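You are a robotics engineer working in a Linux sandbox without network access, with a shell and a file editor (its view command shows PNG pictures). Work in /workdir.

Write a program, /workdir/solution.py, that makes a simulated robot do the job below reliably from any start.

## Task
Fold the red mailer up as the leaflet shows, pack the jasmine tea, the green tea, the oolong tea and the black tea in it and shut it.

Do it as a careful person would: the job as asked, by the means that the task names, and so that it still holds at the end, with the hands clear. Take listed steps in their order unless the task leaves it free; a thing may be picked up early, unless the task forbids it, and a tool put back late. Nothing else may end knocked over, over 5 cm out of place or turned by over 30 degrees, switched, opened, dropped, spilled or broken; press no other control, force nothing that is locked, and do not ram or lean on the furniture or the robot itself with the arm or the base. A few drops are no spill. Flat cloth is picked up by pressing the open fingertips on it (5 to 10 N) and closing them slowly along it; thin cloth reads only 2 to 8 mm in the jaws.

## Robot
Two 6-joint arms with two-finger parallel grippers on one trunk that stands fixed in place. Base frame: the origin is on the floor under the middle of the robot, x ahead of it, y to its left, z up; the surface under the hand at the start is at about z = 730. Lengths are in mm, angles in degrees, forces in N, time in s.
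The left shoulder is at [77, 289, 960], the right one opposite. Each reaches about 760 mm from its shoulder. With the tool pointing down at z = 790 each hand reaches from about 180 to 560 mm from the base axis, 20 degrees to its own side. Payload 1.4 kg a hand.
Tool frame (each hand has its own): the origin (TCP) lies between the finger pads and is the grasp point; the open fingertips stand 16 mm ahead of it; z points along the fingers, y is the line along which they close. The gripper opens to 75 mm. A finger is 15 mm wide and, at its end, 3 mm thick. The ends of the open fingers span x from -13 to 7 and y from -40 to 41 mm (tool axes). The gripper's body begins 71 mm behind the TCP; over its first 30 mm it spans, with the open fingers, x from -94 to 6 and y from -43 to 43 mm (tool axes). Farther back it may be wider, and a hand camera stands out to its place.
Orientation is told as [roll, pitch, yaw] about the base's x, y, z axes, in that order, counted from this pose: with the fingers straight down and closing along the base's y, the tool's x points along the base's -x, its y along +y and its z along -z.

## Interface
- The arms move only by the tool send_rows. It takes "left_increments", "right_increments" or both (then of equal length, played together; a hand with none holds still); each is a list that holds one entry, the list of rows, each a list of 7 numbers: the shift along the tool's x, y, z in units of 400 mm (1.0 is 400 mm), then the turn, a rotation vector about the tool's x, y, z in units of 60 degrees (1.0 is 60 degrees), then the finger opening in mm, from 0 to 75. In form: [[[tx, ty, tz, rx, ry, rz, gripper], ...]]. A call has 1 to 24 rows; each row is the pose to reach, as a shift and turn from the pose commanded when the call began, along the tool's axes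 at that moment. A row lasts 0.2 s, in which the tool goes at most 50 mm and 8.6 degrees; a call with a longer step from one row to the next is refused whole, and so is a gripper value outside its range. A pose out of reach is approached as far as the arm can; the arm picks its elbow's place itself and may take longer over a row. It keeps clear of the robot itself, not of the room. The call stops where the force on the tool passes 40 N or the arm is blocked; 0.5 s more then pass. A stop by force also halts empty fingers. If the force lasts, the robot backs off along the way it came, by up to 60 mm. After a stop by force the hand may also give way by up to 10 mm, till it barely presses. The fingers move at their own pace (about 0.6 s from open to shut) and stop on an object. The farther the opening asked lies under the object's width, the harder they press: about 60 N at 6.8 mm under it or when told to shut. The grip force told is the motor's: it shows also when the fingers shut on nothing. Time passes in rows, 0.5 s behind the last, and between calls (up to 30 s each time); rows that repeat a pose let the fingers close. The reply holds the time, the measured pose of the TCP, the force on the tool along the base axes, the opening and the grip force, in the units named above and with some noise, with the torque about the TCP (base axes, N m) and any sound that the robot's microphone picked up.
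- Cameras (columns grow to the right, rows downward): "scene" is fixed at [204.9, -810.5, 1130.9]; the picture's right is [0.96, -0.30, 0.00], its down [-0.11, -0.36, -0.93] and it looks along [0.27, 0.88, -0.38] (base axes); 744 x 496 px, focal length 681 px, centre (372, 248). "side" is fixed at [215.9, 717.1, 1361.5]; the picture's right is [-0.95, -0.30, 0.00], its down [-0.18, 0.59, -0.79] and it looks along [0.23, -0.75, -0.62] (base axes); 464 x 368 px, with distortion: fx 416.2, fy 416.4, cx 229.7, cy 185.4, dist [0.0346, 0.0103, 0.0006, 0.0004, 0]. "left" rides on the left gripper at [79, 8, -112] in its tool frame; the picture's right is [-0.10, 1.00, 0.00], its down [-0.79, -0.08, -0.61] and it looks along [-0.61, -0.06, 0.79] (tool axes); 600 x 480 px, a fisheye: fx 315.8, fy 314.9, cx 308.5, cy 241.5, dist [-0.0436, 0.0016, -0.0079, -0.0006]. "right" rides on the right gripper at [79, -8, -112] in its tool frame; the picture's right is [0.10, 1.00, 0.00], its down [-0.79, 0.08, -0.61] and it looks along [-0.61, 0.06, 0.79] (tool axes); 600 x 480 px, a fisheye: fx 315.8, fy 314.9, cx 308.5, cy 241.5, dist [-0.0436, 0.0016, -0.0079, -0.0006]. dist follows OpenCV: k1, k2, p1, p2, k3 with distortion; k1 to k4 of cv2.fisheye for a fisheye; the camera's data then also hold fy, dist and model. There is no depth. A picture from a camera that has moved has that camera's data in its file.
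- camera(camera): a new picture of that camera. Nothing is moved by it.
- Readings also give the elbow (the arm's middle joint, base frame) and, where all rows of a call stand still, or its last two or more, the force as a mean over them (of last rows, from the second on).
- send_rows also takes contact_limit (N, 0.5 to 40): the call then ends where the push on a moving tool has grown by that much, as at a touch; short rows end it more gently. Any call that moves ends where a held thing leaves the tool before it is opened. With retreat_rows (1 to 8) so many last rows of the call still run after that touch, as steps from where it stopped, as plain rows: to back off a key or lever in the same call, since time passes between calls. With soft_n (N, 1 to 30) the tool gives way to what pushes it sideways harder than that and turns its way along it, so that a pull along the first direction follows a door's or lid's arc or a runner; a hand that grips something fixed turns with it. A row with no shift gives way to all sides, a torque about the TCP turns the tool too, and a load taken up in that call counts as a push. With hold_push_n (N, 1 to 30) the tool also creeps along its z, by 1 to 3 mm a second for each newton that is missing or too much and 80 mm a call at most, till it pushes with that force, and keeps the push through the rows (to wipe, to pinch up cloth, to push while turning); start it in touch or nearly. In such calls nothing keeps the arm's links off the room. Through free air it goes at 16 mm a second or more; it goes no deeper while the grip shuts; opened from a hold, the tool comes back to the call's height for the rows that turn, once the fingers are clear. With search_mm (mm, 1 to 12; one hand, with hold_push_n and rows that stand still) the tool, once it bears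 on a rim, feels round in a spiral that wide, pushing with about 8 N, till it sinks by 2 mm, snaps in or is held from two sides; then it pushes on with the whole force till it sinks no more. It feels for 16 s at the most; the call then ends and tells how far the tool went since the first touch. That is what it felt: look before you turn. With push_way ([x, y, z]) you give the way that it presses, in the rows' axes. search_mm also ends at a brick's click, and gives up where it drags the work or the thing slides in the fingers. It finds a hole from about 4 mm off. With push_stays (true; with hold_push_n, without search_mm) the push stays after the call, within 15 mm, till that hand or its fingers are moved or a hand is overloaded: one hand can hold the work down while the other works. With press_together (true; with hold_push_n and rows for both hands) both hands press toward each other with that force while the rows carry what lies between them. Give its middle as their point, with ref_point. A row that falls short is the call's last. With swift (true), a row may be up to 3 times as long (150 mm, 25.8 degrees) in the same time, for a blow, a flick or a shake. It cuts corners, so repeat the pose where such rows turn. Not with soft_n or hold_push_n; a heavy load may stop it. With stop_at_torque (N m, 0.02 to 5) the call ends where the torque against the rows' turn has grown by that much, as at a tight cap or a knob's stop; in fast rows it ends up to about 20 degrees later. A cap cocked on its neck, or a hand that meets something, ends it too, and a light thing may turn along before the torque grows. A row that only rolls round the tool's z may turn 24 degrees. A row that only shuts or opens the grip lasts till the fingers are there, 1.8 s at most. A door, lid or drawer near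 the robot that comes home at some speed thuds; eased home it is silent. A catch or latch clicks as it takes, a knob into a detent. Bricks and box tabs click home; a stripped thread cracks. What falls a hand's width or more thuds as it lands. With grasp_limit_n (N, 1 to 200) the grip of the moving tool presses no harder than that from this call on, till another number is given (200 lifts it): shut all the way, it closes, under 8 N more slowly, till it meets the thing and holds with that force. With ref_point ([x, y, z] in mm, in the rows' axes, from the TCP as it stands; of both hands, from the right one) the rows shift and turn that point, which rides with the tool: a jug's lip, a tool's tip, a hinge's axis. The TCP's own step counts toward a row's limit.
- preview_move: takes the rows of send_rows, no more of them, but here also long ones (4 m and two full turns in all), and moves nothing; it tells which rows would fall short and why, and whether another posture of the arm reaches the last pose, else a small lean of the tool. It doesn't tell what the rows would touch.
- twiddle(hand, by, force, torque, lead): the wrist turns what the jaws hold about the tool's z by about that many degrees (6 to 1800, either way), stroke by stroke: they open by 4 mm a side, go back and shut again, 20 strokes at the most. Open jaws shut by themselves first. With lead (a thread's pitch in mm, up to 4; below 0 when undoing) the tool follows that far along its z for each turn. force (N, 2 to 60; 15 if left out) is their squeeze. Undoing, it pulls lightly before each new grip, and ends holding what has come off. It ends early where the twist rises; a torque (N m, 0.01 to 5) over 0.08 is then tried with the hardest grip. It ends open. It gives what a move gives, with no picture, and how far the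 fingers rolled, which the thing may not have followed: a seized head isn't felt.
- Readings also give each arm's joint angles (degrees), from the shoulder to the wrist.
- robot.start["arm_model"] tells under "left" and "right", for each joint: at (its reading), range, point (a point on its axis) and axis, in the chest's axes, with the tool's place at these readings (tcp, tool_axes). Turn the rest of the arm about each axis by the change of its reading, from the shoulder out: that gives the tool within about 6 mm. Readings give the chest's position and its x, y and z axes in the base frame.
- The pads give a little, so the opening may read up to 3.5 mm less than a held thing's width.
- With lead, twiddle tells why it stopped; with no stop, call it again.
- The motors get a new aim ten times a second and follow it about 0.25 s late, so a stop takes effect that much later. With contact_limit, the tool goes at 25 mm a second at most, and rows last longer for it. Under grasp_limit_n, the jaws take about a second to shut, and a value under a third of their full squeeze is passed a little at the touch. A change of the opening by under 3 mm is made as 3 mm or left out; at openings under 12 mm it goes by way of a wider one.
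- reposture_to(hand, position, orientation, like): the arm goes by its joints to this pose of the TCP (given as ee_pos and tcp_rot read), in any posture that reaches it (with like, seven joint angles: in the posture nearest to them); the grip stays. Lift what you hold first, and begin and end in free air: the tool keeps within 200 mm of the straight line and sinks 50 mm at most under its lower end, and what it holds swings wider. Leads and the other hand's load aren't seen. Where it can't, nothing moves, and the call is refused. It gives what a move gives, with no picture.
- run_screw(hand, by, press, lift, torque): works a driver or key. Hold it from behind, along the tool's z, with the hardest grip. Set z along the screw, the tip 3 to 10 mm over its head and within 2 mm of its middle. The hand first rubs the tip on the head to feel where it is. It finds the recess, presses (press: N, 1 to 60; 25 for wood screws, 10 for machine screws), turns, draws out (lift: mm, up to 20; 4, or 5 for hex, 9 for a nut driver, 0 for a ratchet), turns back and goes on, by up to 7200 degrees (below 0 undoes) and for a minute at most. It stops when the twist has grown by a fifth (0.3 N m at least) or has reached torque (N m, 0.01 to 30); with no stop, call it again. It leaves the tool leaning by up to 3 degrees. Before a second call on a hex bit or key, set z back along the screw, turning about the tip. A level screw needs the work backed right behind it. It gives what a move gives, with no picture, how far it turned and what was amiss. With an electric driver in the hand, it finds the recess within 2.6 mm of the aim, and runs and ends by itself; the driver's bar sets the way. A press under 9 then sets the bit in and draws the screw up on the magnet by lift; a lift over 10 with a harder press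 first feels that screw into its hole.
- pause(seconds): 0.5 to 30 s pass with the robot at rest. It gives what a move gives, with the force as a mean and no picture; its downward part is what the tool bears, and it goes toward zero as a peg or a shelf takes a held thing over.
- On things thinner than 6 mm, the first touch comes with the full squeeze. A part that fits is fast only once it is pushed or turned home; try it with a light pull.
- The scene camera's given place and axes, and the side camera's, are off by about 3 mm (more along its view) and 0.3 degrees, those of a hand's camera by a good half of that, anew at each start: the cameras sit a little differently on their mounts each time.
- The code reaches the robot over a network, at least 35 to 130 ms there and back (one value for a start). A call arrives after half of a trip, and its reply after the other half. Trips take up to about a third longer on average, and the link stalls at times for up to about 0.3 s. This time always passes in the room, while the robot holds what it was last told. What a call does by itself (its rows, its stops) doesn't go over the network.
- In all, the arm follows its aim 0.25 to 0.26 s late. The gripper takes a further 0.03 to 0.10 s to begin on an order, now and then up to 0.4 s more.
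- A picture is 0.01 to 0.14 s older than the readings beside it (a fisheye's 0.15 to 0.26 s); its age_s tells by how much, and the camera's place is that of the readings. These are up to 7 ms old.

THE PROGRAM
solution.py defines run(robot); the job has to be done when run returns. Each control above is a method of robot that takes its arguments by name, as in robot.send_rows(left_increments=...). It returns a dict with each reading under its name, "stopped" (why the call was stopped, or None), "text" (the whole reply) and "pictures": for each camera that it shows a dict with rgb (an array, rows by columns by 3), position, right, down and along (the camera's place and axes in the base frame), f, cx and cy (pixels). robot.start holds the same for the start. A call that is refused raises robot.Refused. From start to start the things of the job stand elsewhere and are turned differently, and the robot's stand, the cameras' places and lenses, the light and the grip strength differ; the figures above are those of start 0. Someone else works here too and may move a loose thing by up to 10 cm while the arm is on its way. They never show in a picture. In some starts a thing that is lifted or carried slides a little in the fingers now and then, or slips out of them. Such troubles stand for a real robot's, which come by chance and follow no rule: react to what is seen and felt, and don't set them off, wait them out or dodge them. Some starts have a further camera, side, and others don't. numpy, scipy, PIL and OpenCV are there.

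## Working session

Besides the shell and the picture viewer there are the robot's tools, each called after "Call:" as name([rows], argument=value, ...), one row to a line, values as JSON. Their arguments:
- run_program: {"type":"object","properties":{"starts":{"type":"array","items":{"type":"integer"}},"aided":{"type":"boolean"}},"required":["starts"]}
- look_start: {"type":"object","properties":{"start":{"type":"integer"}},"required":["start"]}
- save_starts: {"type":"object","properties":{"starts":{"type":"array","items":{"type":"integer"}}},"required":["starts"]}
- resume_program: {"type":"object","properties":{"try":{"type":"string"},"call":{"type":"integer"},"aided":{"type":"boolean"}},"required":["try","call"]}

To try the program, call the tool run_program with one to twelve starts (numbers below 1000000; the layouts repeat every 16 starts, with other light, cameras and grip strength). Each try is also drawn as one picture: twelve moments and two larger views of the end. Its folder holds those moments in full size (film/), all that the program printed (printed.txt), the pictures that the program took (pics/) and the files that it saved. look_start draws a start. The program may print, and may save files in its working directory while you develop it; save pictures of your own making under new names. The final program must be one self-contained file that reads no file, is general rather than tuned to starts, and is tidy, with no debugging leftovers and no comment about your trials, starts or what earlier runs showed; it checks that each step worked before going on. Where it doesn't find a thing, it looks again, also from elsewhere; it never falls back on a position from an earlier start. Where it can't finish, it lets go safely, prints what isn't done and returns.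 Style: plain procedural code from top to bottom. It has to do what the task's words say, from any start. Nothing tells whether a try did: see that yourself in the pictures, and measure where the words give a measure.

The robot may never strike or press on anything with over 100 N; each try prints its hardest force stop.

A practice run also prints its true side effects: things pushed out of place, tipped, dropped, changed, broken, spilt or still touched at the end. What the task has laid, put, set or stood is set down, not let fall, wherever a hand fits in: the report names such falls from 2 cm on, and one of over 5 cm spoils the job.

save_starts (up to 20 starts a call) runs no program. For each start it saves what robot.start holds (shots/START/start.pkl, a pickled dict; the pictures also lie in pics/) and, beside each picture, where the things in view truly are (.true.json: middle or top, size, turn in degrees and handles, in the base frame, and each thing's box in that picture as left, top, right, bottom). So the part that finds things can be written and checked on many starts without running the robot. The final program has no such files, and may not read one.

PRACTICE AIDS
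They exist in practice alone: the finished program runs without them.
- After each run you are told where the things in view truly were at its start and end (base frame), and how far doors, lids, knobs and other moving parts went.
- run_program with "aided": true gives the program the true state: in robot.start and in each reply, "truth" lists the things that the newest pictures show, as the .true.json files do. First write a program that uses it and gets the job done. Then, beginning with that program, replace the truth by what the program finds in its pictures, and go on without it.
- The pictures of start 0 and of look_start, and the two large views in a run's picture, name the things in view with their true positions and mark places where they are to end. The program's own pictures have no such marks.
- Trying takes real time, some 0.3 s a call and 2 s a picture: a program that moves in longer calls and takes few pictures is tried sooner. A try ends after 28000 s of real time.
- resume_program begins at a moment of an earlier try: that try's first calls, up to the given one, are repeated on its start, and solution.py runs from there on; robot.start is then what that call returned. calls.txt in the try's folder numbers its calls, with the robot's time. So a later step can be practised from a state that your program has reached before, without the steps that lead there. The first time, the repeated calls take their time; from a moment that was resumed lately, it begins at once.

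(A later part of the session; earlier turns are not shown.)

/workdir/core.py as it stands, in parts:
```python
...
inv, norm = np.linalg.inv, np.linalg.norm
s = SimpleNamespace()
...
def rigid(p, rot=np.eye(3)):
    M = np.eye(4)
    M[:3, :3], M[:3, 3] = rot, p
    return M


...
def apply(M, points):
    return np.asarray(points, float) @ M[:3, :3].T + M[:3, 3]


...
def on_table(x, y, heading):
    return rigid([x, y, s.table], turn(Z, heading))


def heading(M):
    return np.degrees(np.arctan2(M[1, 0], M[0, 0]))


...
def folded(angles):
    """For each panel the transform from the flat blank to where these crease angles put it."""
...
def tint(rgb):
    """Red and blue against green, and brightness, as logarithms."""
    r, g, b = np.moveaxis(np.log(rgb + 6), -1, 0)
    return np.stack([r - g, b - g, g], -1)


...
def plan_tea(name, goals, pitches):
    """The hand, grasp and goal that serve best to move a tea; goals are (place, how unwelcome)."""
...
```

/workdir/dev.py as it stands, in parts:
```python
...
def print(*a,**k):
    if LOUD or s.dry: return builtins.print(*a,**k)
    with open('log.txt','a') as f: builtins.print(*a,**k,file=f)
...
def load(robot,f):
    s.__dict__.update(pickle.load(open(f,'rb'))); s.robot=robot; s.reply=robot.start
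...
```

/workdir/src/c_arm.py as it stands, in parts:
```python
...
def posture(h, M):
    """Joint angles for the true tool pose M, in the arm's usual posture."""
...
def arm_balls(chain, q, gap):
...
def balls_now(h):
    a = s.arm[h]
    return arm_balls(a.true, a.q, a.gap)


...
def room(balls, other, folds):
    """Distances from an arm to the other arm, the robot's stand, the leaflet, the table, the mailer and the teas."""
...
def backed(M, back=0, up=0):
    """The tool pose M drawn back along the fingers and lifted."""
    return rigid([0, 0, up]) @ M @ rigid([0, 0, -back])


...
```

```bash
cd /workdir/runs; sed -n '/## right_wall/,$p' 113_start15/log.txt | cut -c1-230 | head -90
```

```text
## right_wall call 438 t 621.2 real 981
  sv 442 off [-6. -1.] 0.2 moved 1 0 q 0.93 0s 
took l [-0.1 88.9 34.4] g 7.4 37.9 F [1.9, -2.1, 0.9]  T 417 31 -13  lfe=90 rbe=60 ri=58 lo=90 lt=90 li=91 rfe=87 lbe=90
swung l [-0.9 89.9 32.4] g 7.4 38.2 F [-3.0, 4.7, 3.1]  T 411 -23 13  lfe=90 front=91 lo=90 lt=90 li=90 back=91 rfe=87 lbe=90 lw=11
  sv 455 off [-8. -0.] -0.3 moved 1 0 q 0.97 1s back 89/91 rbe 61/60?
over r [ 48.6 -54.1  43. ] g 0.0 25.2 F [1.5, -0.1, 0.6]  T 411 -23 14  lfe=90 rbe=172 lo=90 lt=90 li=90 back=91 rfe=87
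  sv 468 off [-9. -0.] -0.0 moved 1 0 q 0.88 1s back 88/91? rbe 89/92
  sv 472 off [-9.  0.] -0.2 moved 1 0 q 0.87 1s 
took r [ -12.7 -170.8   25. ] g 1.9 33.8 F [-1.5, 0.0, -0.3]  T 411 -23 14  lfe=90 ri=57 front=91 lo=90 lt=90 li=90 rfe=87 lw=11
swung r [ -12.6 -157.4   54.1] g 1.9 33.8 F [1.0, -0.7, -5.3]  T 411 -23 14 1 lfe=90 rbe=92 ri=54 lo=90 ro=21 lt=90 li=90 rfe=87 lw=11
swung r [ -12.8 -134.4   77.8] g 1.9 33.9 F [-0.1, -3.6, -3.3]  T 411 -24 14 1 lfe=90 ri=43 lo=90 ro=46 lt=90 li=90 rfe=88 lw=11
swung r [-14.3 -88.7  89.5] g 1.9 33.7 F [-3.4, -5.7, 0.4]  T 411 -24 13  lfe=90 ri=26 rt=-2 lo=90 ro=84 lt=90 li=90 rfe=89 lw=11
swung r [ -13.6 -133.3   74.8] g 1.9 33.5 F [4.4, 3.5, -1.6]  T 411 -24 14  lfe=90 rbe=92 ri=50 lo=90 ro=47 lt=90 li=90 rfe=88
  sv 486 off [-8.  4.] -0.3 moved 3 0 q 0.89 1s front 89/91 back 89/91? ro 39/40 ri 51/51
(160, 59) r [  32.2 -161.1   54.4] g 47.7 0.0 F [3.7, -2.1, -4.0]  T 411 -24 14  lfe=90 rbe=92 ri=54 lo=90 ro=42 lt=90 li=90 lw=11
(130, 68) r [  34.9 -132.6   63.6] g 47.7 0.0 F [2.7, -1.0, -5.0]  T 411 -24 14  lfe=90 rbe=92 ri=72 rt=2 lo=90 ro=54 lt=90 li=90 rfe=88
(103, 68) r [  35.8 -104.4   66. ] g 50.9 0.1 F [3.7, -1.0, -4.4]  T 411 -24 14  lfe=90 rbe=92 ri=85 rt=4 lo=90 ro=62 lt=90 li=90 rfe=88
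(74, 62) r [ 36.7 -78.9  59. ] g 50.9 0.6 F [2.8, -1.9, -1.5]  T 411 -24 14  lfe=90 rbe=92 ri=76 rt=3 lo=90 ro=90 lt=90 li=90 rfe=90
(73, 50) r [ 37.8 -76.6  52.3] g 45.4 0.2 F [-1.1, -2.4, -2.8]  T 411 -24 14  lfe=90 rbe=92 ri=94 rt=6 lo=90 ro=90 lt=90 li=90 rfe=90
(74, 42) r [ 38.1 -77.1  44.9] g 37.1 0.3 F [-0.7, -2.1, -3.0]  T 411 -24 14  lfe=90 rbe=92 ri=114 rt=8 lo=90 ro=90 lt=90 li=90 rfe=90
(76.5, 36) r [ 36.9 -79.3  38.4] g 30.4 0.1 F [-3.5, -4.2, 4.4]  T 411 -24 14  lfe=90 rbe=92 ri=128 rt=9 lo=90 ro=90 lt=90 li=90 rfe=90
  ! 494 stopped in row 1 (right hand): the held thing left the tool; the commanded pose is now the measured one
(84.5, 31) r [ 37.3 -86.7  34.2] g 15.4 0.6 F [-2.2, -3.3, 2.3]  T 411 -23 14  lfe=90 rbe=90 ri=129 rt=36 lo=90 ro=90 lt=90 li=90 rfe=90
  ! 501 stopped in row 3 (right hand): the held thing left the tool; the commanded pose is now the measured one
  off 505 right [-0.4  5.5  3.  12.5 -3.7  0.8] [0.5, 2.0, 21.9] []
  off 506 right [-1.2  3.4  3.2 16.3 -6.3  2. ] [-2.7, -1.8, 7.7] ['hold_push_n', 'push_way']
  ! 506 stopped in row 24 (right hand): the arm was blocked (hand on something outside); the commanded pose is now the measured one
bore r [-39.8 -83.1  58.8] g 24.3 0.9 F [-2.7, -1.8, 7.7]  T 410 -25 16  rbe=90 ri=77 rt=86 front=91 ro=89 li=91 back=91 rfe=90
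  ! 510 stopped in row 4 (right hand): the held thing left the tool; the commanded pose is now the measured one
flat r [-43.7 -85.6  62.5] g 7.4 17.4 F [-0.7, -0.2, -0.5]  T 406 -18 14  rbe=90 ri=110 rt=70 front=91 ro=90 li=91 back=91 rfe=90
  off 513 right [ 0.2  5.   2.6 12.3 -2.1  0.3] [-3.5, -1.3, 10.2] ['hold_push_n', 'push_way']
  ! 513 heard: click, click
  ! 513 stopped in row 10 (right hand): the arm was blocked; the commanded pose is now the measured one
bore r [-43.6 -84.1  60. ] g 7.7 18.4 F [-3.5, -1.3, 10.2]  T 406 -18 14  rbe=90 ri=96 rt=84 front=91 ro=90 li=91 back=91 rfe=90
  sv 519 off [-5. -0.] 0.0 moved 1 1 q 0.86 0s 
## pack jasmine tea call 519 t 736.7 real 1196
  sv 523 off [-7. -2.] 0.2 moved 3 0 q 0.87 0s 
took r [  0.4 -88.7  35.8] g 7.4 40.6 F [-2.9, -0.5, 1.0]  T 406 -24 16  rbe=90 ri=97 rt=83 front=91 ro=90 li=91 back=91 rfe=90
swung r [  2.1 -90.9  34.6] g 7.4 41.0 F [-2.8, -4.8, 3.7]  T 414 -2 0  rbe=90 ri=98 rt=83 front=91 ro=90 li=91 back=91 rfe=90
  sv 537 off [-8. -1.] 0.4 moved 3 0 q 0.88 1s lid 1/0
plan jasmine tea 7 ('left',) T 414 -2 0  ri=98 rt=82 front=91 ro=90 lt=89 back=91 rfe=90
plan jasmine tea 7 ('left',) T 414 -2 0  ri=98 rt=82 front=91 ro=90 lt=89 back=91 rfe=90
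close jasmine tea [359.  336.7] 99 0.69 2 T 414 -2 0  ri=98 rt=82 lo=90 ro=90 lt=89 li=91 rfe=90 lw=12
  ! 542 stopped in row 3 (left hand): the force on the tool passed its limit at 56 N (the readings are from after the stop); the commanded pose is now the measured one
TROUBLE the move ended early: stopped in row 3 (left hand): the force on the tool passed its limit at 56 N (the readings are from after the stop); the commanded pose is now the measured one [('pack', 1767), ('move_tea', 1339), ('g
  sv 560 off [-6. -1.] 0.4 moved 2 0 q 0.91 2s lid 1/0 tuck 2/0 lw 12/12 rw 1/0
inside jasmine tea [ 79.5 -80.5  22. ] 0.33 T 414 -2 0  ri=98 rt=82 front=91 lt=89 li=91 back=91 lw=12
jasmine tea [359. 332.] 97 0.85 T 414 -1 0  ri=98 rt=82 lo=90 ro=90 lt=89 li=91 lw=12
green tea [ 422. -399.] 90 0.85 T 414 -1 0  ri=98 rt=82 lo=90 ro=90 lt=89 li=91 lw=12
oolong tea [329. 438.] 118 0.85 T 414 -1 0  ri=98 rt=82 lo=90 ro=90 lt=89 li=91 lw=12
black tea [ 618. -373.] 24 0.46 T 414 -1 0  ri=98 rt=82 lo=90 ro=90 lt=89 li=91 lw=12
plan jasmine tea 7 ('left',) T 414 -1 0  ri=98 rt=82 lo=90 ro=90 lt=89 li=91 lw=12
plan jasmine tea 7 ('left',) T 414 -1 0  ri=98 rt=82 lo=90 ro=90 lt=89 li=91 lw=12
close jasmine tea [360. 333.] 99 0.65 1 T 414 -1 0  rt=82 front=91 lo=90 ro=90 lt=89 li=91 lw=12
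  ! 575 stopped in row 3 (left hand): the force on the tool passed its limit at 54 N (the readings are from after the stop); the commanded pose is now the measured one
TROUBLE the move ended early: stopped in row 3 (left hand): the force on the tool passed its limit at 54 N (the readings are from after the stop); the commanded pose is now the measured one [('pack', 1767), ('move_tea', 1339), ('g
  sv 592 off [-6. -1.] 0.3 moved 0 0 q 0.91 2s lid 1/-0 tuck 2/0 lw 12/12 rw 1/0
inside jasmine tea [80.4 71.6 22. ] 0.25 T 414 -1 0 1 ri=98 rt=82 front=91 lt=89 li=91 back=90 lw=12
jasmine tea [362. 324.] 101 0.85 T 414 -1 0  ri=98 rt=82 lo=90 ro=90 lt=89 li=91 lw=12
green tea [ 421. -399.] 90 0.85 T 414 -1 0  ri=98 rt=82 lo=90 ro=90 lt=89 li=91 lw=12
oolong tea [329. 438.] 118 0.85 T 414 -1 0  ri=98 rt=82 lo=90 ro=90 lt=89 li=91 lw=12
black tea [ 618. -373.] 24 0.47 T 414 -1 0  ri=98 rt=82 lo=90 ro=90 lt=89 li=91 lw=12
plan jasmine tea 9 ('left',) T 414 -1 0  ri=98 rt=82 lo=90 ro=90 lt=89 li=91 lw=12
plan jasmine tea 9 ('left',) T 414 -1 0  ri=98 rt=82 lo=90 ro=90 lt=89 li=91 lw=12
close jasmine tea [361. 324.] 99 0.64 1 T 414 -1 0  lfe=90 rt=82 lo=90 ro=90 lt=89 li=91 lw=12
  ! 607 stopped in row 3 (left hand): the force on the tool passed its limit at 40 N (the readings are from after the stop); the commanded pose is now the measured one
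TROUBLE the move ended early: stopped in row 3 (left hand): the force on the tool passed its limit at 40 N (the readings are from after the stop); the commanded pose is now the measured one [('pack', 1767), ('move_tea', 1339), ('g
  sv 625 off [-6. -1.] 0.3 moved 0 0 q 0.91 2s lid 0/-0 tuck 3/0 lw 12/12 rw 1/0
inside jasmine tea [ 79.5 -80.4  22. ] 0.33 T 414 -1 0  ri=98 rt=82 front=91 lt=89 li=91 back=90 lw=12
jasmine tea [362. 324.] 101 0.85 T 414 -1 0  ri=98 rt=82 lo=90 ro=90 lt=89 li=91 lw=12
green tea [ 422. -399.] 90 0.85 T 414 -1 0  ri=98 rt=82 lo=90 ro=90 lt=89 li=91 lw=12
oolong tea [329. 438.] 118 0.85 T 414 -1 0  ri=98 rt=82 lo=90 ro=90 lt=89 li=91 lw=12
black tea [ 618. -373.] 24 0.47 T 414 -1 0  ri=98 rt=82 lo=90 ro=90 lt=89 li=91 lw=12
plan jasmine tea 9 ('left',) T 414 -1 0  ri=98 rt=82 lo=90 ro=90 lt=89 li=91 lw=12
plan jasmine tea 9 ('left',) T 414 -1 0  ri=98 rt=82 lo=90 ro=90 lt=89 li=91 lw=12
close jasmine tea [362. 325.] 99 0.66 1 T 414 -1 0  lfe=90 rt=82 front=91 lo=90 ro=90 lt=89 li=91 lw=12
tea l [-43.6 325.7   6.3] g 46.7 8.1 F [-4.1, -0.8, 6.7]  T 414 -1 0  lfe=90 rt=82 lo=90 ro=90 lt=89 li=91 lw=12
  sv 647 off [-6. -1.] 0.5 moved 0 0 q 0.89 0s 
above l [-14.8  35.3  86.6] g 46.7 7.7 F [-2.8, 2.1, 0.8]  T 414 -1 0  ri=98 rt=82 front=91 lo=90 lt=89 li=91 back=90 lw=12
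down l [ 0.4 29.9  6.3] g 45.4 8.7 F [-3.0, 2.0, 3.1]  T 414 -1 0  ri=98 rt=82 front=91 lo=90 ro=90 lt=89 li=91 back=90 lw=12
close jasmine tea [422.   25.9] 76 0.42 13 T 414 -1 0  ri=98 rt=82 front=91 lo=90 lt=89 li=91 back=90 lw=12
plan jasmine tea 14 ('left',) T 414 -1 0  ri=98 rt=82 front=91 lo=90 lt=89 li=91 back=90 lw=12
plan jasmine tea 14 ('left',) T 414 -1 0  ri=98 rt=82 front=91 lo=90 lt=89 li=91 back=90 lw=12
close jasmine tea [418.   25.9] 76 0.49 4 T 414 -1 0  lfe=90 rt=82 front=91 lo=90 lt=89 li=91 back=90 lw=12
tea l [ 9.6 28.3  5.8] g 44.8 11.5 F [-5.5, 3.4, 2.9]  T 415 1 -1  lfe=90 ri=98 rt=82 front=91 lo=90 ro=90 lt=89 li=91 back=90
  sv 662 off [-7. -3.] 0.3 moved 0 1 q 0.90 0s 
above l [-14.4  33.4  85.8] g 44.8 11.1 F [2.7, -4.0, -3.2]  T 415 1 -1  ri=98 rt=82 front=91 lo=90 lt=89 li=91 back=90 lw=12
down l [ 0.7 31.8  5.6] g 44.8 11.2 F [-1.6, 2.8, 3.6]  T 415 1 -1  ri=98 rt=82 front=91 lo=90 ro=90 lt=89 li=91 back=90 lw=12
close jasmine tea [421.6  31.9] 151 0.39 12 T 415 1 -1  ri=98 rt=82 front=91 lo=90 lt=89 li=91 back=90 lw=12
plan jasmine tea 14 ('left',) T 415 1 -1  ri=98 rt=82 front=91 lo=90 lt=89 li=91 back=90 lw=12
```

```bash
cd /workdir/runs; ls 113_start13/pics | tail -42 | tr '\n' ' '; echo; ls 113_start15/pics | awk -F_ '$1>535 && $1<670' | grep png | tr '\n' ' '; grep -h "^close" 113_start*/log.txt 112_start*/log.txt | cut -c1-60 | awk '{print}' | tail -60; cat ../tmp/mont.py
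```

```text
629_scene.json 629_scene.png 630_side.json 630_side.png 633_left.json 633_left.png 634_right.json 634_right.png 638_right.json 638_right.png 640_right.json 640_right.png 642_right.json 642_right.png 649_left.json 649_left.png 651_left.json 651_left.png 654_right.json 654_right.png 656_right.json 656_right.png 658_scene.json 658_scene.png 659_side.json 659_side.png 664_left.json 664_left.png 666_left.json 666_left.png 669_right.json 669_right.png 671_right.json 671_right.png 673_scene.json 673_scene.png 674_side.json 674_side.png 679_left.json 679_left.png 680_right.json 680_right.png 
553_scene.png 554_side.png 555_right.png 557_scene.png 558_side.png 559_right.png 570_scene.png 571_side.png 572_left.png 573_right.png 576_left.png 586_left.png 588_left.png 591_right.png 593_right.png 595_scene.png 596_side.png 598_left.png 600_scene.png 601_side.png 604_left.png 605_right.png 609_left.png 618_left.png 620_left.png 623_right.png 625_right.png 627_scene.png 628_side.png 630_left.png 632_scene.png 633_side.png 636_left.png 637_right.png 641_left.png 651_left.png 653_left.png 656_right.png 658_right.png 660_scene.png 661_side.png 663_left.png 665_scene.png 666_side.png 669_left.png close jasmine tea [410.3  24.9] 33 0.08 3 T 402 -7 -1  ri=97
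close jasmine tea [ 624. -473.] 96 0.33 101 T 402 -7 -1  rt=
close jasmine tea [ 707. -383.] 126 0.36 122 T 402 -7 -1  rt
close jasmine tea [ 734. -284.] 123 0.36 103 T 402 -7 -1  ro
close oolong tea [520. 164.] 133 0.83 2 T 336 -97 -28  
close oolong tea [576. 309.] 90 0.81 6 T 336 -97 -28  
close jasmine tea [360. 148.] 85 0.79 1 T 349 -144 -27  
close jasmine tea [361.  336.7] 97 0.81 2 T 349 -144 -27  
close oolong tea [262. 124.] 171 0.82 3 T 349 -144 -27  
close oolong tea [332.  440.7] 118 0.78 2 T 349 -144 -27  
close green tea [ 428. -367.] 69 0.80 1 T 349 -144 -27  
close green tea [ 424.  -399.3] 90 0.75 4 T 349 -144 -27  
close jasmine tea [359.  336.7] 99 0.69 2 T 414 -2 0  ri=98 
close jasmine tea [360. 333.] 99 0.65 1 T 414 -1 0  rt=82 fr
close jasmine tea [361. 324.] 99 0.64 1 T 414 -1 0  lfe=90 r
close jasmine tea [362. 325.] 99 0.66 1 T 414 -1 0  lfe=90 r
close jasmine tea [422.   25.9] 76 0.42 13 T 414 -1 0  ri=98
close jasmine tea [418.   25.9] 76 0.49 4 T 414 -1 0  lfe=90
close jasmine tea [421.6  31.9] 151 0.39 12 T 415 1 -1  ri=9
close jasmine tea [437.6  35.9] 73 0.68 16 T 436 9 -13  ri=9
close jasmine tea [541.6 -74.1] 61 0.36 151 T 436 9 -13  ri=
close oolong tea [538. 239.] 66 0.82 1 T 396 21 0  
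close oolong tea [428.8 343. ] 97 0.81 5 T 396 21 0  
close green tea [ 432. -172.] 81 0.73 3 T 415 71 -30  
close green tea [472.3 368.8] 99 0.78 2 T 415 71 -30  
close black tea [ 590. -198.] 58 0.78 7 T 415 71 -30  
close black tea [ 618.3 -201.2] 90 0.73 2 T 415 71 -30  
close jasmine tea [357. 385.] 66 0.72 3 T 399 -4 1  lo=90 lt
close jasmine tea [412.4  27.1] 59 0.34 8 T 399 -4 1  front=
close jasmine tea [403.4  23.1] 45 0.45 10 T 399 -4 1  lfe=9
close green tea [468.3 367.8] 99 0.80 4 T 411 -5 -1  lo=90 l
close green tea [420.2 -31.9] 89 0.61 4 T 411 -5 -1  front=9
close oolong tea [628. 278.] 137 0.81 1 T 411 -5 -1  lo=90 l
close oolong tea [418.6  28.1] 90 0.79 1 T 411 -5 -1  lfe=90
close black tea [ 616.3 -202.2] 90 0.75 2 T 411 -5 -1  lfe=9
close black tea [415.9 -27.3] 75 0.66 5 T 411 -5 -1  front=9
close green tea [ 518. -225.] 114 0.76 1 T 512 68 125  
close green tea [ 523.7 -242.8] 90 0.76 3 T 512 68 125  
close jasmine tea [505. 275.] 107 0.82 2 T 325 32 -28  
close jasmine tea [450.  359.3] 99 0.81 2 T 325 32 -28  
close green tea [ 322. -233.] 30 0.74 2 T 325 32 -28  
close green tea [ 288.  -256.7] 90 0.72 3 T 325 32 -28  
close green tea [ 346. -275.] 139 0.76 1 T 333 -17 -17  
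close oolong tea [356. 299.] 32 0.82 3 T 333 -17 -17  
close jasmine tea [580. 241.] 161 0.76 3 T 425 -145 22  
close oolong tea [479. 173.] 126 0.82 4 T 425 -145 22  
close jasmine tea [576.9 348.3] -86 0.78 6 T 406 1 1  rfe=90
close green tea [ 442. -441.] 118 0.73 3 T 406 1 1  front=91
close oolong tea [415.9 348.3] 99 0.81 5 T 406 1 1  ro=90 lf
close black tea [ 656. -349.] 90 0.71 4 T 406 1 1  ro=90 lfe
close jasmine tea [519. 284.] 97 0.82 3 T 296 -53 -9  
close oolong tea [477. 141.] 141 0.77 1 T 296 -53 -9  
close jasmine tea [536. 349.] 97 0.70 19 T 399 -3 1  li=92 l
close green tea [ 374. -350.] 116 0.74 1 T 399 -2 0  li=92 l
close oolong tea [434. 349.] 97 0.77 1 T 399 -2 0  li=92 lt=
close black tea [ 510. -329.] 30 0.73 4 T 399 -2 0  lt=88 lo
close green tea [ 519. -225.] 114 0.76 3 T 512 68 125  
close jasmine tea [505. 275.] 107 0.82 2 T 325 32 -28  
close green tea [ 322. -233.] 30 0.74 2 T 325 32 -28  
close jasmine tea [506. 276.] 111 0.81 2 T 325 32 -28  
import sys,cv2,numpy as np
def mont(files,out,cols=2,w=None,crop=None,scale=1,gamma=None):
    ims=[]
    for f in files:
        im=cv2.imread(f) if isinstance(f,str) else f
        if crop: im=im[crop[1]:crop[3],crop[0]:crop[2]]
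        if gamma: im=(255*(im/255.)**gamma).astype(np.uint8)
        if scale!=1: im=cv2.resize(im,None,fx=scale,fy=scale,interpolation=cv2.INTER_CUBIC if scale>1 else cv2.INTER_AREA)
        im=im.copy()
        if isinstance(f,str): cv2.putText(im,f.split('/')[-1][:-4],(3,14),0,.5,(0,255,255),1)
        ims.append(im)
    H=max(i.shape[0] for i in ims);W=max(i.shape[1] for i in ims)
    rows=(len(ims)+cols-1)//cols
    o=np.zeros((H*rows,W*cols,3),np.uint8)
    for k,i in enumerate(ims): o[k//cols*H:k//cols*H+i.shape[0],k%cols*W:k%cols*W+i.shape[1]]=i
    cv2.imwrite(out,o)
if __name__=='__main__':
    import argparse
    a=argparse.ArgumentParser();a.add_argument('f',nargs='+');a.add_argument('-o',default='/workdir/tmp/m.png');a.add_argument('-c',type=int,default=2);a.add_argument('-s',type=float,default=1);a.add_argument('-k',type=int,nargs=4);a.add_argument('-g',type=float)
    a=a.parse_args();mont(a.f,a.o,a.c,crop=a.k,scale=a.s,gamma=a.g)
```

```bash
cd /workdir/runs; ls 113_start13/pics | grep left.png | awk -F_ '$1>595 && $1<640' | tr '\n' ' '; python ../tmp/mont.py 113_start15/pics/576_left.png 113_start15/pics/609_left.png 113_start15/pics/673_left.png 113_start15/pics/683_left.png 113_start13/pics/6[01]*_left.png -c 3 -s 0.9; ls 113_start15/pics | grep left.png | awk -F_ '$1>660 && $1<760' | tr '\n' ' '
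```

```text
602_left.png 607_left.png 615_left.png 617_left.png 627_left.png 633_left.png 663_left.png 669_left.png 674_left.png 683_left.png 688_left.png 690_left.png 698_left.png 704_left.png 707_left.png 710_left.png 719_left.png [ WARN:0@0.044] global loadsave.cpp:275 findDecoder imread_('113_start15/pics/673_left.png'): can't open/read file: check file path/integrity
Traceback (most recent call last):
  File "/workdir/runs/../tmp/mont.py", line 20, in <module>
    a=a.parse_args();mont(a.f,a.o,a.c,crop=a.k,scale=a.s,gamma=a.g)
                     ~~~~^^^^^^^^^^^^^^^^^^^^^^^^^^^^^^^^^^^^^^^^^^
  File "/workdir/runs/../tmp/mont.py", line 8, in mont
    if scale!=1: im=cv2.resize(im,None,fx=scale,fy=scale,interpolation=cv2.INTER_CUBIC if scale>1 else cv2.INTER_AREA)
                    ~~~~~~~~~~^^^^^^^^^^^^^^^^^^^^^^^^^^^^^^^^^^^^^^^^^^^^^^^^^^^^^^^^^^^^^^^^^^^^^^^^^^^^^^^^^^^^^^^^
cv2.error: OpenCV(4.12.0) /io/opencv/modules/imgproc/src/resize.cpp:4208: error: (-215:Assertion failed) !ssize.empty() in function 'resize'
```

```bash
cd /workdir/runs; python ../tmp/mont.py 113_start15/pics/576_left.png 113_start15/pics/609_left.png 113_start15/pics/683_left.png 113_start15/pics/688_left.png 113_start13/pics/607_left.png 113_start13/pics/627_left.png -c 3 -s 1
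```

```text
(no output)
```

View /workdir/tmp/m.png

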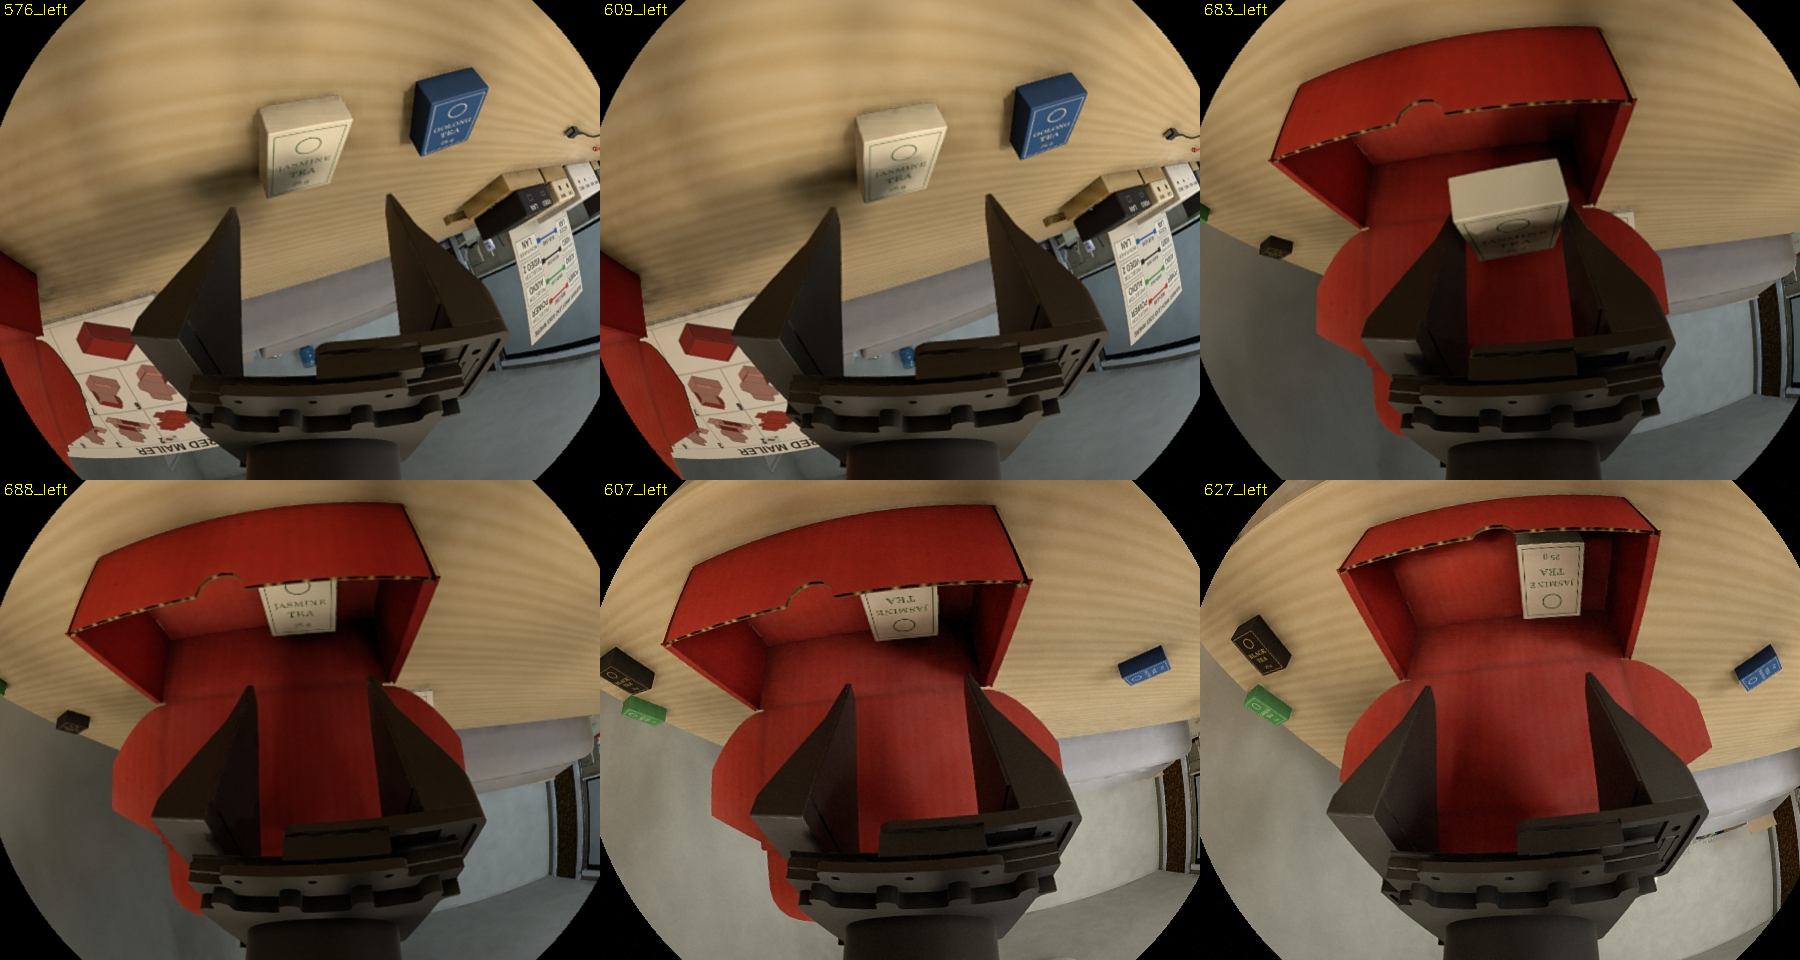

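```bash
cd /workdir; cat tmp/geo2.py | head -30; cat > tmp/t1.py <<'EOF'
import sys; sys.path.insert(0,'/workdir')
from dev import *
s.__dict__.update(pickle.load(open('/workdir/runs/113_start15/c519.pkl','rb'))); s.dry=True
s.box=on_table(407,-3,0)
name='jasmine tea'
print({k:(v[:2,3],heading(v)) for k,v in s.teas.items()})
slots=[(s.box @ rigid([1, g * 31, 2]), 0) for g in (1,-1)]
sc,h,G,level,goal=plan_tea(name,slots,[36])
P=s.teas[name]
print(sc,h,(P@G))
for M in (backed(P@G,35,25),backed(P@G,20,15),backed(P@G,3,8),P@G):
    q=posture(h,M); print(np.degrees(q), room(arm_balls(s.arm[h].true,q,72),balls_now(R),folded(s.angles)), apply(inv(P)@M,[(2,36,16),(2,-36,16)]))
EOF
python tmp/t1.py; sed -n 538,546p runs/113_start15/calls.txt
```

```text
import sys; sys.path.insert(0,'/workdir')
import pickle,core
from core import *
np.set_printoptions(precision=0,suppress=True,linewidth=200)
def load(f):
    s.__dict__.update(pickle.load(open('/workdir/'+f,'rb')))
def margins(h,poses,angles,gap,other=None,skip=(),minr=4):
    "worst margins along poses; angles: dict or list of dicts"
    a=s.arm[h]; q=None; W={}
    for i,M in enumerate(poses):
        A=angles[i] if isinstance(angles,list) else angles
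        g=gap[i] if isinstance(gap,list) else gap
        q=posture(h,M) if q is None else inverse(a.true,M,q)
        if q is None: return {'ik':-99}
        b=arm_balls(a.true,q,g); F=folded(A); d=room(b,np.zeros((1,4)) if other is None else other,F)
        d={k:v for k,v in d.items() if not k.endswith('tea') and k!='mailer'}
        sp=np.degrees(np.minimum(q-a.range[:,0],a.range[:,1]-q))
        for j in range(6): d['j%d'%(j+1)]=sp[j]
        d['reach']=np.degrees(q[2])-40
        D=card_distance(apply(inv(s.box),b[:,:3]),F)-b[:,3]
        for k,n in enumerate(NAMES):
            d[n]=D[k][b[:,3]>8].min()+8 if n in skip else D[k].min()
        for k,v in d.items(): W[k]=min(W.get(k,999),v)
    return W
def worst(W,n=4): return ' '.join('%s:%.0f'%(k.replace(' ','_'),v) for k,v in sorted(W.items(),key=lambda kv:kv[1])[:n])
def holder(h,M,gap=7): return arm_balls(s.arm[h].true,posture(h,M),gap)
{'black tea': (array([ 617., -373.]), np.float64(23.999999999999996)), 'jasmine tea': (array([361. , 336.7]), np.float64(97.00000000000003)), 'oolong tea': (array([332. , 440.7]), np.float64(-62.00000000000002)), 'green tea': (array([ 424. , -399.3]), np.float64(90.0))}
7.333333333333333 left [[ -0.8  -0.3   0.5 354.5]
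 [ -0.1   0.9   0.4 330.4]
 [ -0.6   0.3  -0.8 748.8]
 [  0.    0.    0.    1. ]]
[ 11.5   6.8 151.4  -6.9 120.1  18.6] {'arm': np.float64(274.3937717102918), 'stand': np.float64(15.733985834533087), 'leaflet': np.float64(294.76168511616083), 'table': np.float64(43.81479271791886), 'mailer': np.float64(138.7517823222668), 'black tea': np.float64(641.4526840798162), 'jasmine tea': np.float64(33.883981753754576), 'oolong tea': np.float64(67.21195411058767), 'green tea': np.float64(626.5403574441905)} [[ 21.9  26.6  66.6]
 [-45.8  12.1  46.6]]
[  9.7  13.7 151.5 -14.7 119.3  16.8] {'arm': np.float64(277.4540925271069), 'stand': np.float64(23.332038663837864), 'leaflet': np.float64(278.6022813059839), 'table': np.float64(22.41140136642707), 'mailer': np.float64(141.65956504655702), 'black tea': np.float64(640.9342272170494), 'jasmine tea': np.float64(18.478522378773906), 'oolong tea': np.float64(52.854119936914955), 'green tea': np.float64(629.6721371510594)} [[ 27.   18.3  45.2]
 [-40.7   3.8  25.2]]
[  7.9  20.5 150.6 -21.6 118.4  14.9] {'arm': np.float64(282.8673360136146), 'stand': np.float64(31.943073607361015), 'leaflet': np.float64(262.02178122624804), 'table': np.float64(2.4877054076522427), 'mailer': np.float64(137.68121064838564), 'black tea': np.float64(641.7823172281248), 'jasmine tea': np.float64(10.202451766232103), 'oolong tea': np.float64(45.11456279099035), 'green tea': np.float64(632.8702261041472)} [[ 32.8   8.9  25.2]
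 [-34.9  -5.6   5.3]]
[  7.5  23.7 150.5 -24.7 118.2  14.6] {'arm': np.float64(283.872409794532), 'stand': np.float64(33.46252946895976), 'leaflet': np.float64(256.39018580292696), 'table': np.float64(-7.792673950232938), 'mailer': np.float64(136.3596533626779), 'black tea': np.float64(641.4237763580749), 'jasmine tea': np.float64(7.174574470001261), 'oolong tea': np.float64(43.26136948401249), 'green tea': np.float64(631.3941185625384)} [[ 33.8   7.2  15. ]
 [-33.8  -7.2  -5. ]]
538 757.6 s send_rows
539 761.0 s send_rows
540 761.1 s camera
541 763.8 s send_rows
542 765.4 s send_rows
543 766.1 s reposture_to
544 766.9 s reposture_to
545 768.5 s send_rows
546 770.3 s send_rows
```

```bash
cd /workdir; cat > tmp/t2.py <<'EOF'
import sys; sys.path.insert(0,'/workdir')
from core import *
np.set_printoptions(precision=2,suppress=True)
from PIL import Image
for f,box,tb in (('113_start15/pics/688_left.png',(275,105,330,150),(470,150,560,200)),('113_start13/pics/607_left.png',(275,115,330,155),(450,100,550,160)),('113_start13/pics/627_left.png',(325,70,378,130),(450,100,550,160))):
    t=tint(cv2.GaussianBlur(np.array(Image.open('runs/'+f).convert('RGB')).astype(np.float32),(0,0),.8))
    c=lambda b:t[b[1]:b[3],b[0]:b[2]].reshape(-1,3)
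    w=np.median(c(tb),0); print(f,w,np.percentile(c(box)-w,[15,50,85],axis=0))
EOF
python tmp/t2.py; ls runs/113_start5/pics | grep -E "left.png|right.png" | awk -F_ '$1>560 && $1<760' | tr '\n' ' '; echo; grep -n -E "^close|##" runs/113_start5/log.txt | tail -22 | cut -c1-70;  sed -n '/## pack jasmine/,$p' runs/113_start10/log.txt | cut -c1-130 | grep -v "^plan" | head -70
```

```text
113_start15/pics/688_left.png [ 0.17 -0.35  4.85] [[-0.09  0.08 -0.18]
 [-0.06  0.11  0.05]
 [-0.04  0.13  0.19]]
113_start13/pics/607_left.png [ 0.16 -0.32  5.  ] [[-0.04  0.04 -0.52]
 [-0.01  0.08 -0.2 ]
 [ 0.05  0.1  -0.02]]
113_start13/pics/627_left.png [ 0.16 -0.32  5.02] [[-0.04  0.06 -0.21]
 [-0.02  0.1  -0.11]
 [ 0.    0.11 -0.  ]]
564_left.png 578_right.png 591_right.png 595_right.png 609_right.png 650_right.png 654_right.png 667_left.png 668_right.png 671_left.png 681_left.png 686_left.png 688_left.png 701_left.png 703_left.png 706_right.png 708_right.png 713_left.png 716_left.png 726_left.png 731_left.png 734_left.png 744_left.png 749_left.png 752_right.png 
61:## raise_back call 200 t 295.7 real 397
76:## raise_front call 252 t 368.2 real 534
96:## left_ears call 378 t 545.8 real 797
103:## right_ears call 417 t 599.3 real 890
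114:## left_wall call 474 t 679.9 real 1017
143:## right_wall call 525 t 748.5 real 1152
178:## pack jasmine tea call 614 t 875.5 real 1391
185:close jasmine tea [357. 385.] 66 0.72 3 T 399 -4 1  lo=90 lt=88 rf
190:close jasmine tea [412.4  27.1] 59 0.34 8 T 399 -4 1  front=90 lo=
193:close jasmine tea [403.4  23.1] 45 0.45 10 T 399 -4 1  lfe=90 fron
197:## pack green tea call 678 t 965.4 real 1482
200:close green tea [468.3 367.8] 99 0.80 4 T 411 -5 -1  lo=90 lt=88 l
205:close green tea [420.2 -31.9] 89 0.61 4 T 411 -5 -1  front=90 lt=8
206:## pack oolong tea call 695 t 990.7 real 1511
209:close oolong tea [628. 278.] 137 0.81 1 T 411 -5 -1  lo=90 lt=88 l
214:close oolong tea [418.6  28.1] 90 0.79 1 T 411 -5 -1  lfe=90 front
215:## pack black tea call 713 t 1019.4 real 1543
218:close black tea [ 616.3 -202.2] 90 0.75 2 T 411 -5 -1  lfe=90 lo=9
223:close black tea [415.9 -27.3] 75 0.66 5 T 411 -5 -1  front=90 lt=8
224:## fold_flaps call 730 t 1047.0 real 1572
236:## fold_last_wing call 784 t 1119.4 real 1732
241:## shut left call 815 t 1164.6 real 1860
## pack jasmine tea call 495 t 700.2 real 1139
  sv 499 off [6. 2.] -0.1 moved 1 0 q 0.89 1s 
took r [ -0.1 -89.2  34. ] g 7.4 32.7 F [-0.5, -0.1, 0.2]  T 396 -31 15 1 li=92 front=90 rfe=90 ro=90 rt=82 ri=99 rbe=90 back=90
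swung r [ -3.  -91.2  32.3] g 7.4 32.9 F [-4.2, -4.0, 4.3]  T 400 -6 1  li=92 lt=87 front=90 rfe=90 ro=90 rt=82 ri=99 rbe=90 back=
  sv 513 off [5. 5.] 0.4 moved 1 0 q 0.90 1s lid 0/-0
close jasmine tea [502. 388.] 88 0.75 2 T 400 -6 0  li=92 lt=87 lo=90 rfe=90 ro=90 rt=80 ri=99 rbe=90 lw=11
tea l [ 98.1 386.6   4. ] g 45.4 6.8 F [-3.5, -1.4, 1.2]  T 400 -6 0  li=92 lt=87 lo=90 rfe=90 ro=90 rt=80 ri=99 rbe=90 lw=11
  sv 526 off [7. 4.] 0.9 moved 2 0 q 0.90 1s 
above l [-13.6  32.7  88.7] g 45.4 6.9 F [-1.6, 3.7, -0.3]  T 400 -6 0  li=92 lt=87 lo=90 front=90 rfe=90 rt=80 ri=99 back=90 lw=1
down l [ 0.  32.   5.9] g 45.4 7.1 F [-2.6, 2.0, 4.3]  T 400 -6 0  li=92 lt=87 lo=90 front=90 rfe=90 ro=90 rt=80 ri=99 back=90 lw=
close jasmine tea [408.4  31. ] 33 0.13 2 T 400 -6 0  li=92 lt=87 lo=90 front=90 rfe=90 rt=80 ri=99 back=90 lw=11
TROUBLE the jasmine tea is not where it was [('pack', 1767), ('move_tea', 1358), ('see_tea', 1320)] T 400 -6 0  li=92 lt=87 lo=90 
  sv 550 off [6. 4.] 0.9 moved 1 0 q 0.91 2s lid 0/-0 tuck 2/0 lw 11/11 rw 1/0
inside jasmine tea [ 2.4 29.   2. ] 0.36 T 400 -6 0  li=92 lt=87 front=90 rt=80 ri=99 back=90 lw=11
## pack green tea call 553 t 782.7 real 1219
close green tea [ 579. -274.] 156 0.75 4 T 400 -6 0  li=92 lt=87 lo=90 ro=90 rt=80 ri=99 rbe=90 lw=11
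tea r [ 166.3 -274.5    4.8] g 45.1 12.3 F [5.4, -0.9, -0.6]  T 400 -6 0  lt=87 lo=90 ro=90 rt=80 ri=99 rbe=90 back=90 lw=11
  sv 565 off [5. 6.] 0.6 moved 2 0 q 0.92 0s 
above r [-14.1 -33.   89.3] g 45.1 12.7 F [-1.9, -2.5, -0.9]  T 400 -6 0  lt=87 front=90 ro=90 rt=80 ri=99 rbe=90 back=90
down r [  1.9 -29.9   5.7] g 45.1 12.7 F [0.0, 0.3, 2.9]  T 400 -6 0  li=92 lt=87 lo=90 front=90 ro=90 rt=80 ri=99 rbe=90 back=90
close green tea [414.2 -30.8] 104 0.53 8 T 400 -6 0  lt=87 front=90 ro=90 rt=80 ri=99 rbe=90 back=90
## pack oolong tea call 571 t 812.1 real 1251
close oolong tea [399.5 345.7] 99 0.81 2 T 400 -6 0  li=92 lt=87 lo=90 ro=90 rt=80 ri=99 rbe=90 lw=11
tea l [ -0.4 345.8   4.8] g 45.1 12.7 F [-2.7, -1.1, 4.0]  T 400 -6 0  li=92 lt=87 lo=90 ro=90 rt=80 ri=99 rbe=90 lw=11
  sv 583 off [7. 4.] 1.0 moved 3 0 q 0.90 1s 
above l [-11.6  32.9  88.6] g 45.1 12.2 F [-3.2, 5.1, 0.5]  T 400 -6 0  li=92 lt=87 lo=90 front=90 ro=90 rt=80 ri=99 back=90 lw=11
down l [ 0.  31.5 25.7] g 45.1 12.8 F [-1.4, 1.3, 3.2]  T 400 -6 0  li=92 lt=87 lo=90 front=90 ro=90 rt=80 ri=99 back=90 lw=11
close oolong tea [406.2  28.2] 90 0.77 1 T 400 -6 0  li=92 lt=87 lo=90 front=90 ro=90 rt=80 ri=99 back=90 lw=11
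## pack black tea call 589 t 841.4 real 1279
close black tea [ 476.5 -269.3] 90 0.79 3 T 400 -6 0  lt=87 lo=90 front=90 ro=90 rt=80 ri=99 back=90 lw=11
tea r [  62.6 -270.9    3.4] g 45.1 12.5 F [-2.8, 1.2, 0.1]  T 400 -6 0  lt=87 lo=90 front=90 ro=90 rt=80 ri=99 back=90 lw=11
  sv 602 off [6. 5.] 0.6 moved 1 0 q 0.90 0s 
above r [ -7.1 -30.5  92. ] g 45.1 12.5 F [1.0, -0.3, 1.1]  T 400 -6 0  li=92 lt=87 front=90 ro=90 rt=80 ri=99 back=90
down r [  0.4 -32.5  25.7] g 45.1 12.7 F [-3.0, -2.4, 4.7]  T 400 -6 0  li=92 lt=87 lo=90 front=90 ro=90 rt=80 ri=99 back=90
close black tea [410.4 -35.1] 92 0.69 4 T 400 -6 0  li=92 lt=87 lo=90 front=90 ro=90 rt=80 ri=99 back=90
## fold_flaps call 608 t 871.2 real 1307
  sv 612 off [5. 4.] 0.8 moved 1 0 q 0.90 0s 
took r [ -1.2 -89.1  34.4] g 7.4 39.2 F [-1.7, -2.7, 0.5]  T 400 -7 1  li=92 lt=87 lo=90 front=90 rfe=90 ro=90 rt=80 ri=100 back=9
swung r [ -2.6 -88.4  34.6] g 7.4 39.2 F [-2.0, -2.4, -0.6]  T 398 -4 -8  li=92 lt=87 lo=90 front=90 rfe=90 ro=90 rt=80 ri=100 bac
  off 623 right [  3.5   6.7   9.5 -25.7   1.1  11.1] [-4.5, 4.0, -0.3] []
  sv 627 off [7. 2.] 0.9 moved 2 1 q 0.92 1s lid -0/-1 lw 11/11 rw 3/0
took r [ 55.4 -70.4 107.9] g 1.9 57.1 F [-0.4, 0.5, -0.1]  T 398 -3 -8  li=92 lt=87 lo=90 front=90 ro=90 rt=79 ri=100 back=90 lw=1
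over l [ 48.9  44.5 100.4] g 0.0 0.0 F [-4.4, 3.0, -5.0]  T 399 -3 -9  li=92 lt=87 lo=90 front=90 ro=90 rt=79 ri=100 back=90 lw=17
  sv 647 off [4. 5.] 0.6 moved 4 1 q 0.85 1s lid -2/-1 lw 95/95
over l [ 43.4 -43.7 136.9] g 0.0 0.1 F [-5.5, 4.8, 0.6]  T 395 -3 -7  lt=87 front=90 ro=90 rt=79 ri=100 back=90 lw=95 tuck=162
  sv 662 off [3. 4.] 0.2 moved 3 2 q 0.88 1s lid -0/-1 tuck 85/85
## fold_last_wing call 662 t 942.9 real 1440
  sv 666 off [4. 5.] 0.1 moved 1 0 q 0.86 0s 
took l [-55.1  45.   39. ] g 2.2 35.5 F [1.8, 0.4, 0.2]  T 395 -3 -7  li=92 lt=87 lo=90 front=90 ro=90 rt=79 ri=100 back=90 lw=95 
over r [ 54.3 -46.1 107.6] g 0.0 4.0 F [-4.0, -3.0, 4.7]  T 395 -2 -7  li=92 lt=87 lo=90 front=90 ro=90 rt=79 ri=100 back=88 lw=95
  sv 690 off [5. 5.] -0.1 moved 1 0 q 0.85 1s lid -2/-1 rw 88/88
## shut left call 693 t 987.7 real 1564
  off 695 left [ 14.8  27.1 -47.   22.4   1.8 -63.9] [-5.1, 3.7, -2.1] []
  sv 699 off [8. 5.] -0.1 moved 3 0 q 0.83 1s 
rammed l [ 30.1  -1.8 142.4] g 54.1 0.1 F [-7.9, 6.7, -1.0]  T 395 -3 -7  li=92 lt=87 ro=90 rt=79 ri=100 back=90 lw=95 lid=-1 rw=8
pinched l [ 45.6   0.5 146.7] g 32.6 0.7 F [6.4, -6.3, 0.8]  T 396 -3 -7  li=92 lt=87 front=90 rt=79 ri=100 back=90 lw=95 rw=88 tu
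carried [ 21.8   0.  139.4] l [ 20.4   1.3 134.3] g 27.2 1.6 F [6.5, -5.9, 1.5]  T 396 -3 -7  li=92 lt=87 front=90 rt=79 ri=100 ba
carried [ -1.8   0.  121.5] l [ -2.4   1.8 122.6] g 26.2 1.6 F [3.6, -5.7, 2.5]  T 395 -3 -8  li=92 lt=87 front=90 rt=79 ri=100 ba
carried [-17.5   0.   96.6] l [-22.2   2.4  94.4] g 26.2 1.5 F [-1.5, 0.4, 5.1]  T 395 -3 -8  li=92 lt=87 front=90 rt=79 ri=100 ba
carried [-22.8   0.   75.7] l [-28.5   3.1  71.1] g 26.2 1.8 F [-0.1, -0.3, 5.5]  T 397 -3 -8  li=92 lt=87 front=90 rfe=90 rt=79 b
opened l [-33.5  -1.8  73.8] g 48.3 0.7 F [-5.4, 5.7, 2.4]  T 401 -6 -7  li=92 lt=87 front=90 rfe=90 rt=79 back=91 lw=95 lid=75 rw
pressed l [-15.7  -0.1  55.4] g 48.3 0.9 F [1.1, 0.1, 10.8]  T 398 -4 -7  li=92 lt=87 front=89 rfe=90 rt=79 back=91 lw=95 lid=91 r
free l [-44.7   3.6 117.9] g 48.0 0.0 F [1.3, 0.6, -2.2]  T 398 -4 -7  li=92 lt=87 lo=90 front=89 rfe=90 rt=79 lw=95 lid=91 rw=89 
  sv 717 off [3. 4.] 0.0 moved 4 0 q 0.86 1s lid 87/91
END T 398 -4 -7  li=92 lt=87 lo=90 front=89 ro=90 rt=79 ri=100 back=91 lw=95 lid=91 rw=89 tuck=89
real 1618 clock 1028.7 calls 719
```

```bash
cd /workdir; ls shots | tr '\n' ' '; python - <<'EOF'
import json,glob
for k in range(16):
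    T={}
    for f in glob.glob(f'/workdir/shots/{k}/**/*.true.json',recursive=True):
        d=json.load(open(f))
        for t in (d if isinstance(d,list) else d.get('things',[])):
            if t['name'].endswith(' tea'): T[t['name'][:3]]=(*[int(x) for x in t['centre'][:2]],int(t['yaw'])%180)
    print(k,T)
EOF
```

```text
0 1 10 11 12 13 14 15 2 3 4 5 6 7 8 9 0 {'jas': (325, 313, 60), 'gre': (300, -216, 145), 'ool': (523, 220, 164), 'bla': (454, -304, 18)}
1 {'jas': (250, 349, 17), 'gre': (354, -274, 140), 'ool': (361, 295, 33), 'bla': (464, -277, 7)}
2 {'jas': (581, 240, 162), 'gre': (445, -438, 117), 'ool': (480, 175, 125), 'bla': (657, -346, 92)}
3 {'jas': (573, 353, 82), 'gre': (296, -237, 179), 'ool': (545, 238, 65), 'bla': (443, -276, 135)}
4 {'jas': (511, 282, 97), 'gre': (366, -350, 116), 'ool': (469, 139, 140), 'bla': (499, -331, 33)}
5 {'jas': (356, 379, 64), 'gre': (425, -173, 81), 'ool': (625, 275, 138), 'bla': (582, -200, 58)}
6 {'jas': (469, 258, 90), 'gre': (577, -320, 39), 'ool': (625, 261, 128), 'bla': (279, -320, 22)}
7 {'jas': (379, 385, 171), 'gre': (518, -226, 114), 'ool': (485, 439, 48), 'bla': (648, -211, 121)}
8 {'jas': (497, 277, 107), 'gre': (315, -230, 30), 'ool': (270, 315, 127), 'bla': (414, -290, 61)}
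9 {'jas': (514, 211, 100), 'gre': (384, -367, 162), 'ool': (308, 197, 32), 'bla': (532, -325, 164)}
10 {'jas': (498, 382, 88), 'gre': (570, -277, 155), 'ool': (486, 298, 75), 'bla': (475, -250, 130)}
11 {'jas': (445, 68, 155), 'gre': (374, -422, 157), 'ool': (433, 241, 141), 'bla': (242, -378, 160)}
12 {'jas': (410, 177, 101), 'gre': (447, -388, 134), 'ool': (583, 250, 26), 'bla': (623, -278, 41)}
13 {'jas': (649, 160, 169), 'gre': (516, -367, 104), 'ool': (552, 320, 50), 'bla': (412, -253, 44)}
14 {'jas': (309, 151, 2), 'gre': (289, -415, 135), 'ool': (525, 167, 132), 'bla': (527, -395, 7)}
15 {'jas': (367, 148, 84), 'gre': (434, -366, 69), 'ool': (268, 123, 170), 'bla': (623, -372, 25)}
```

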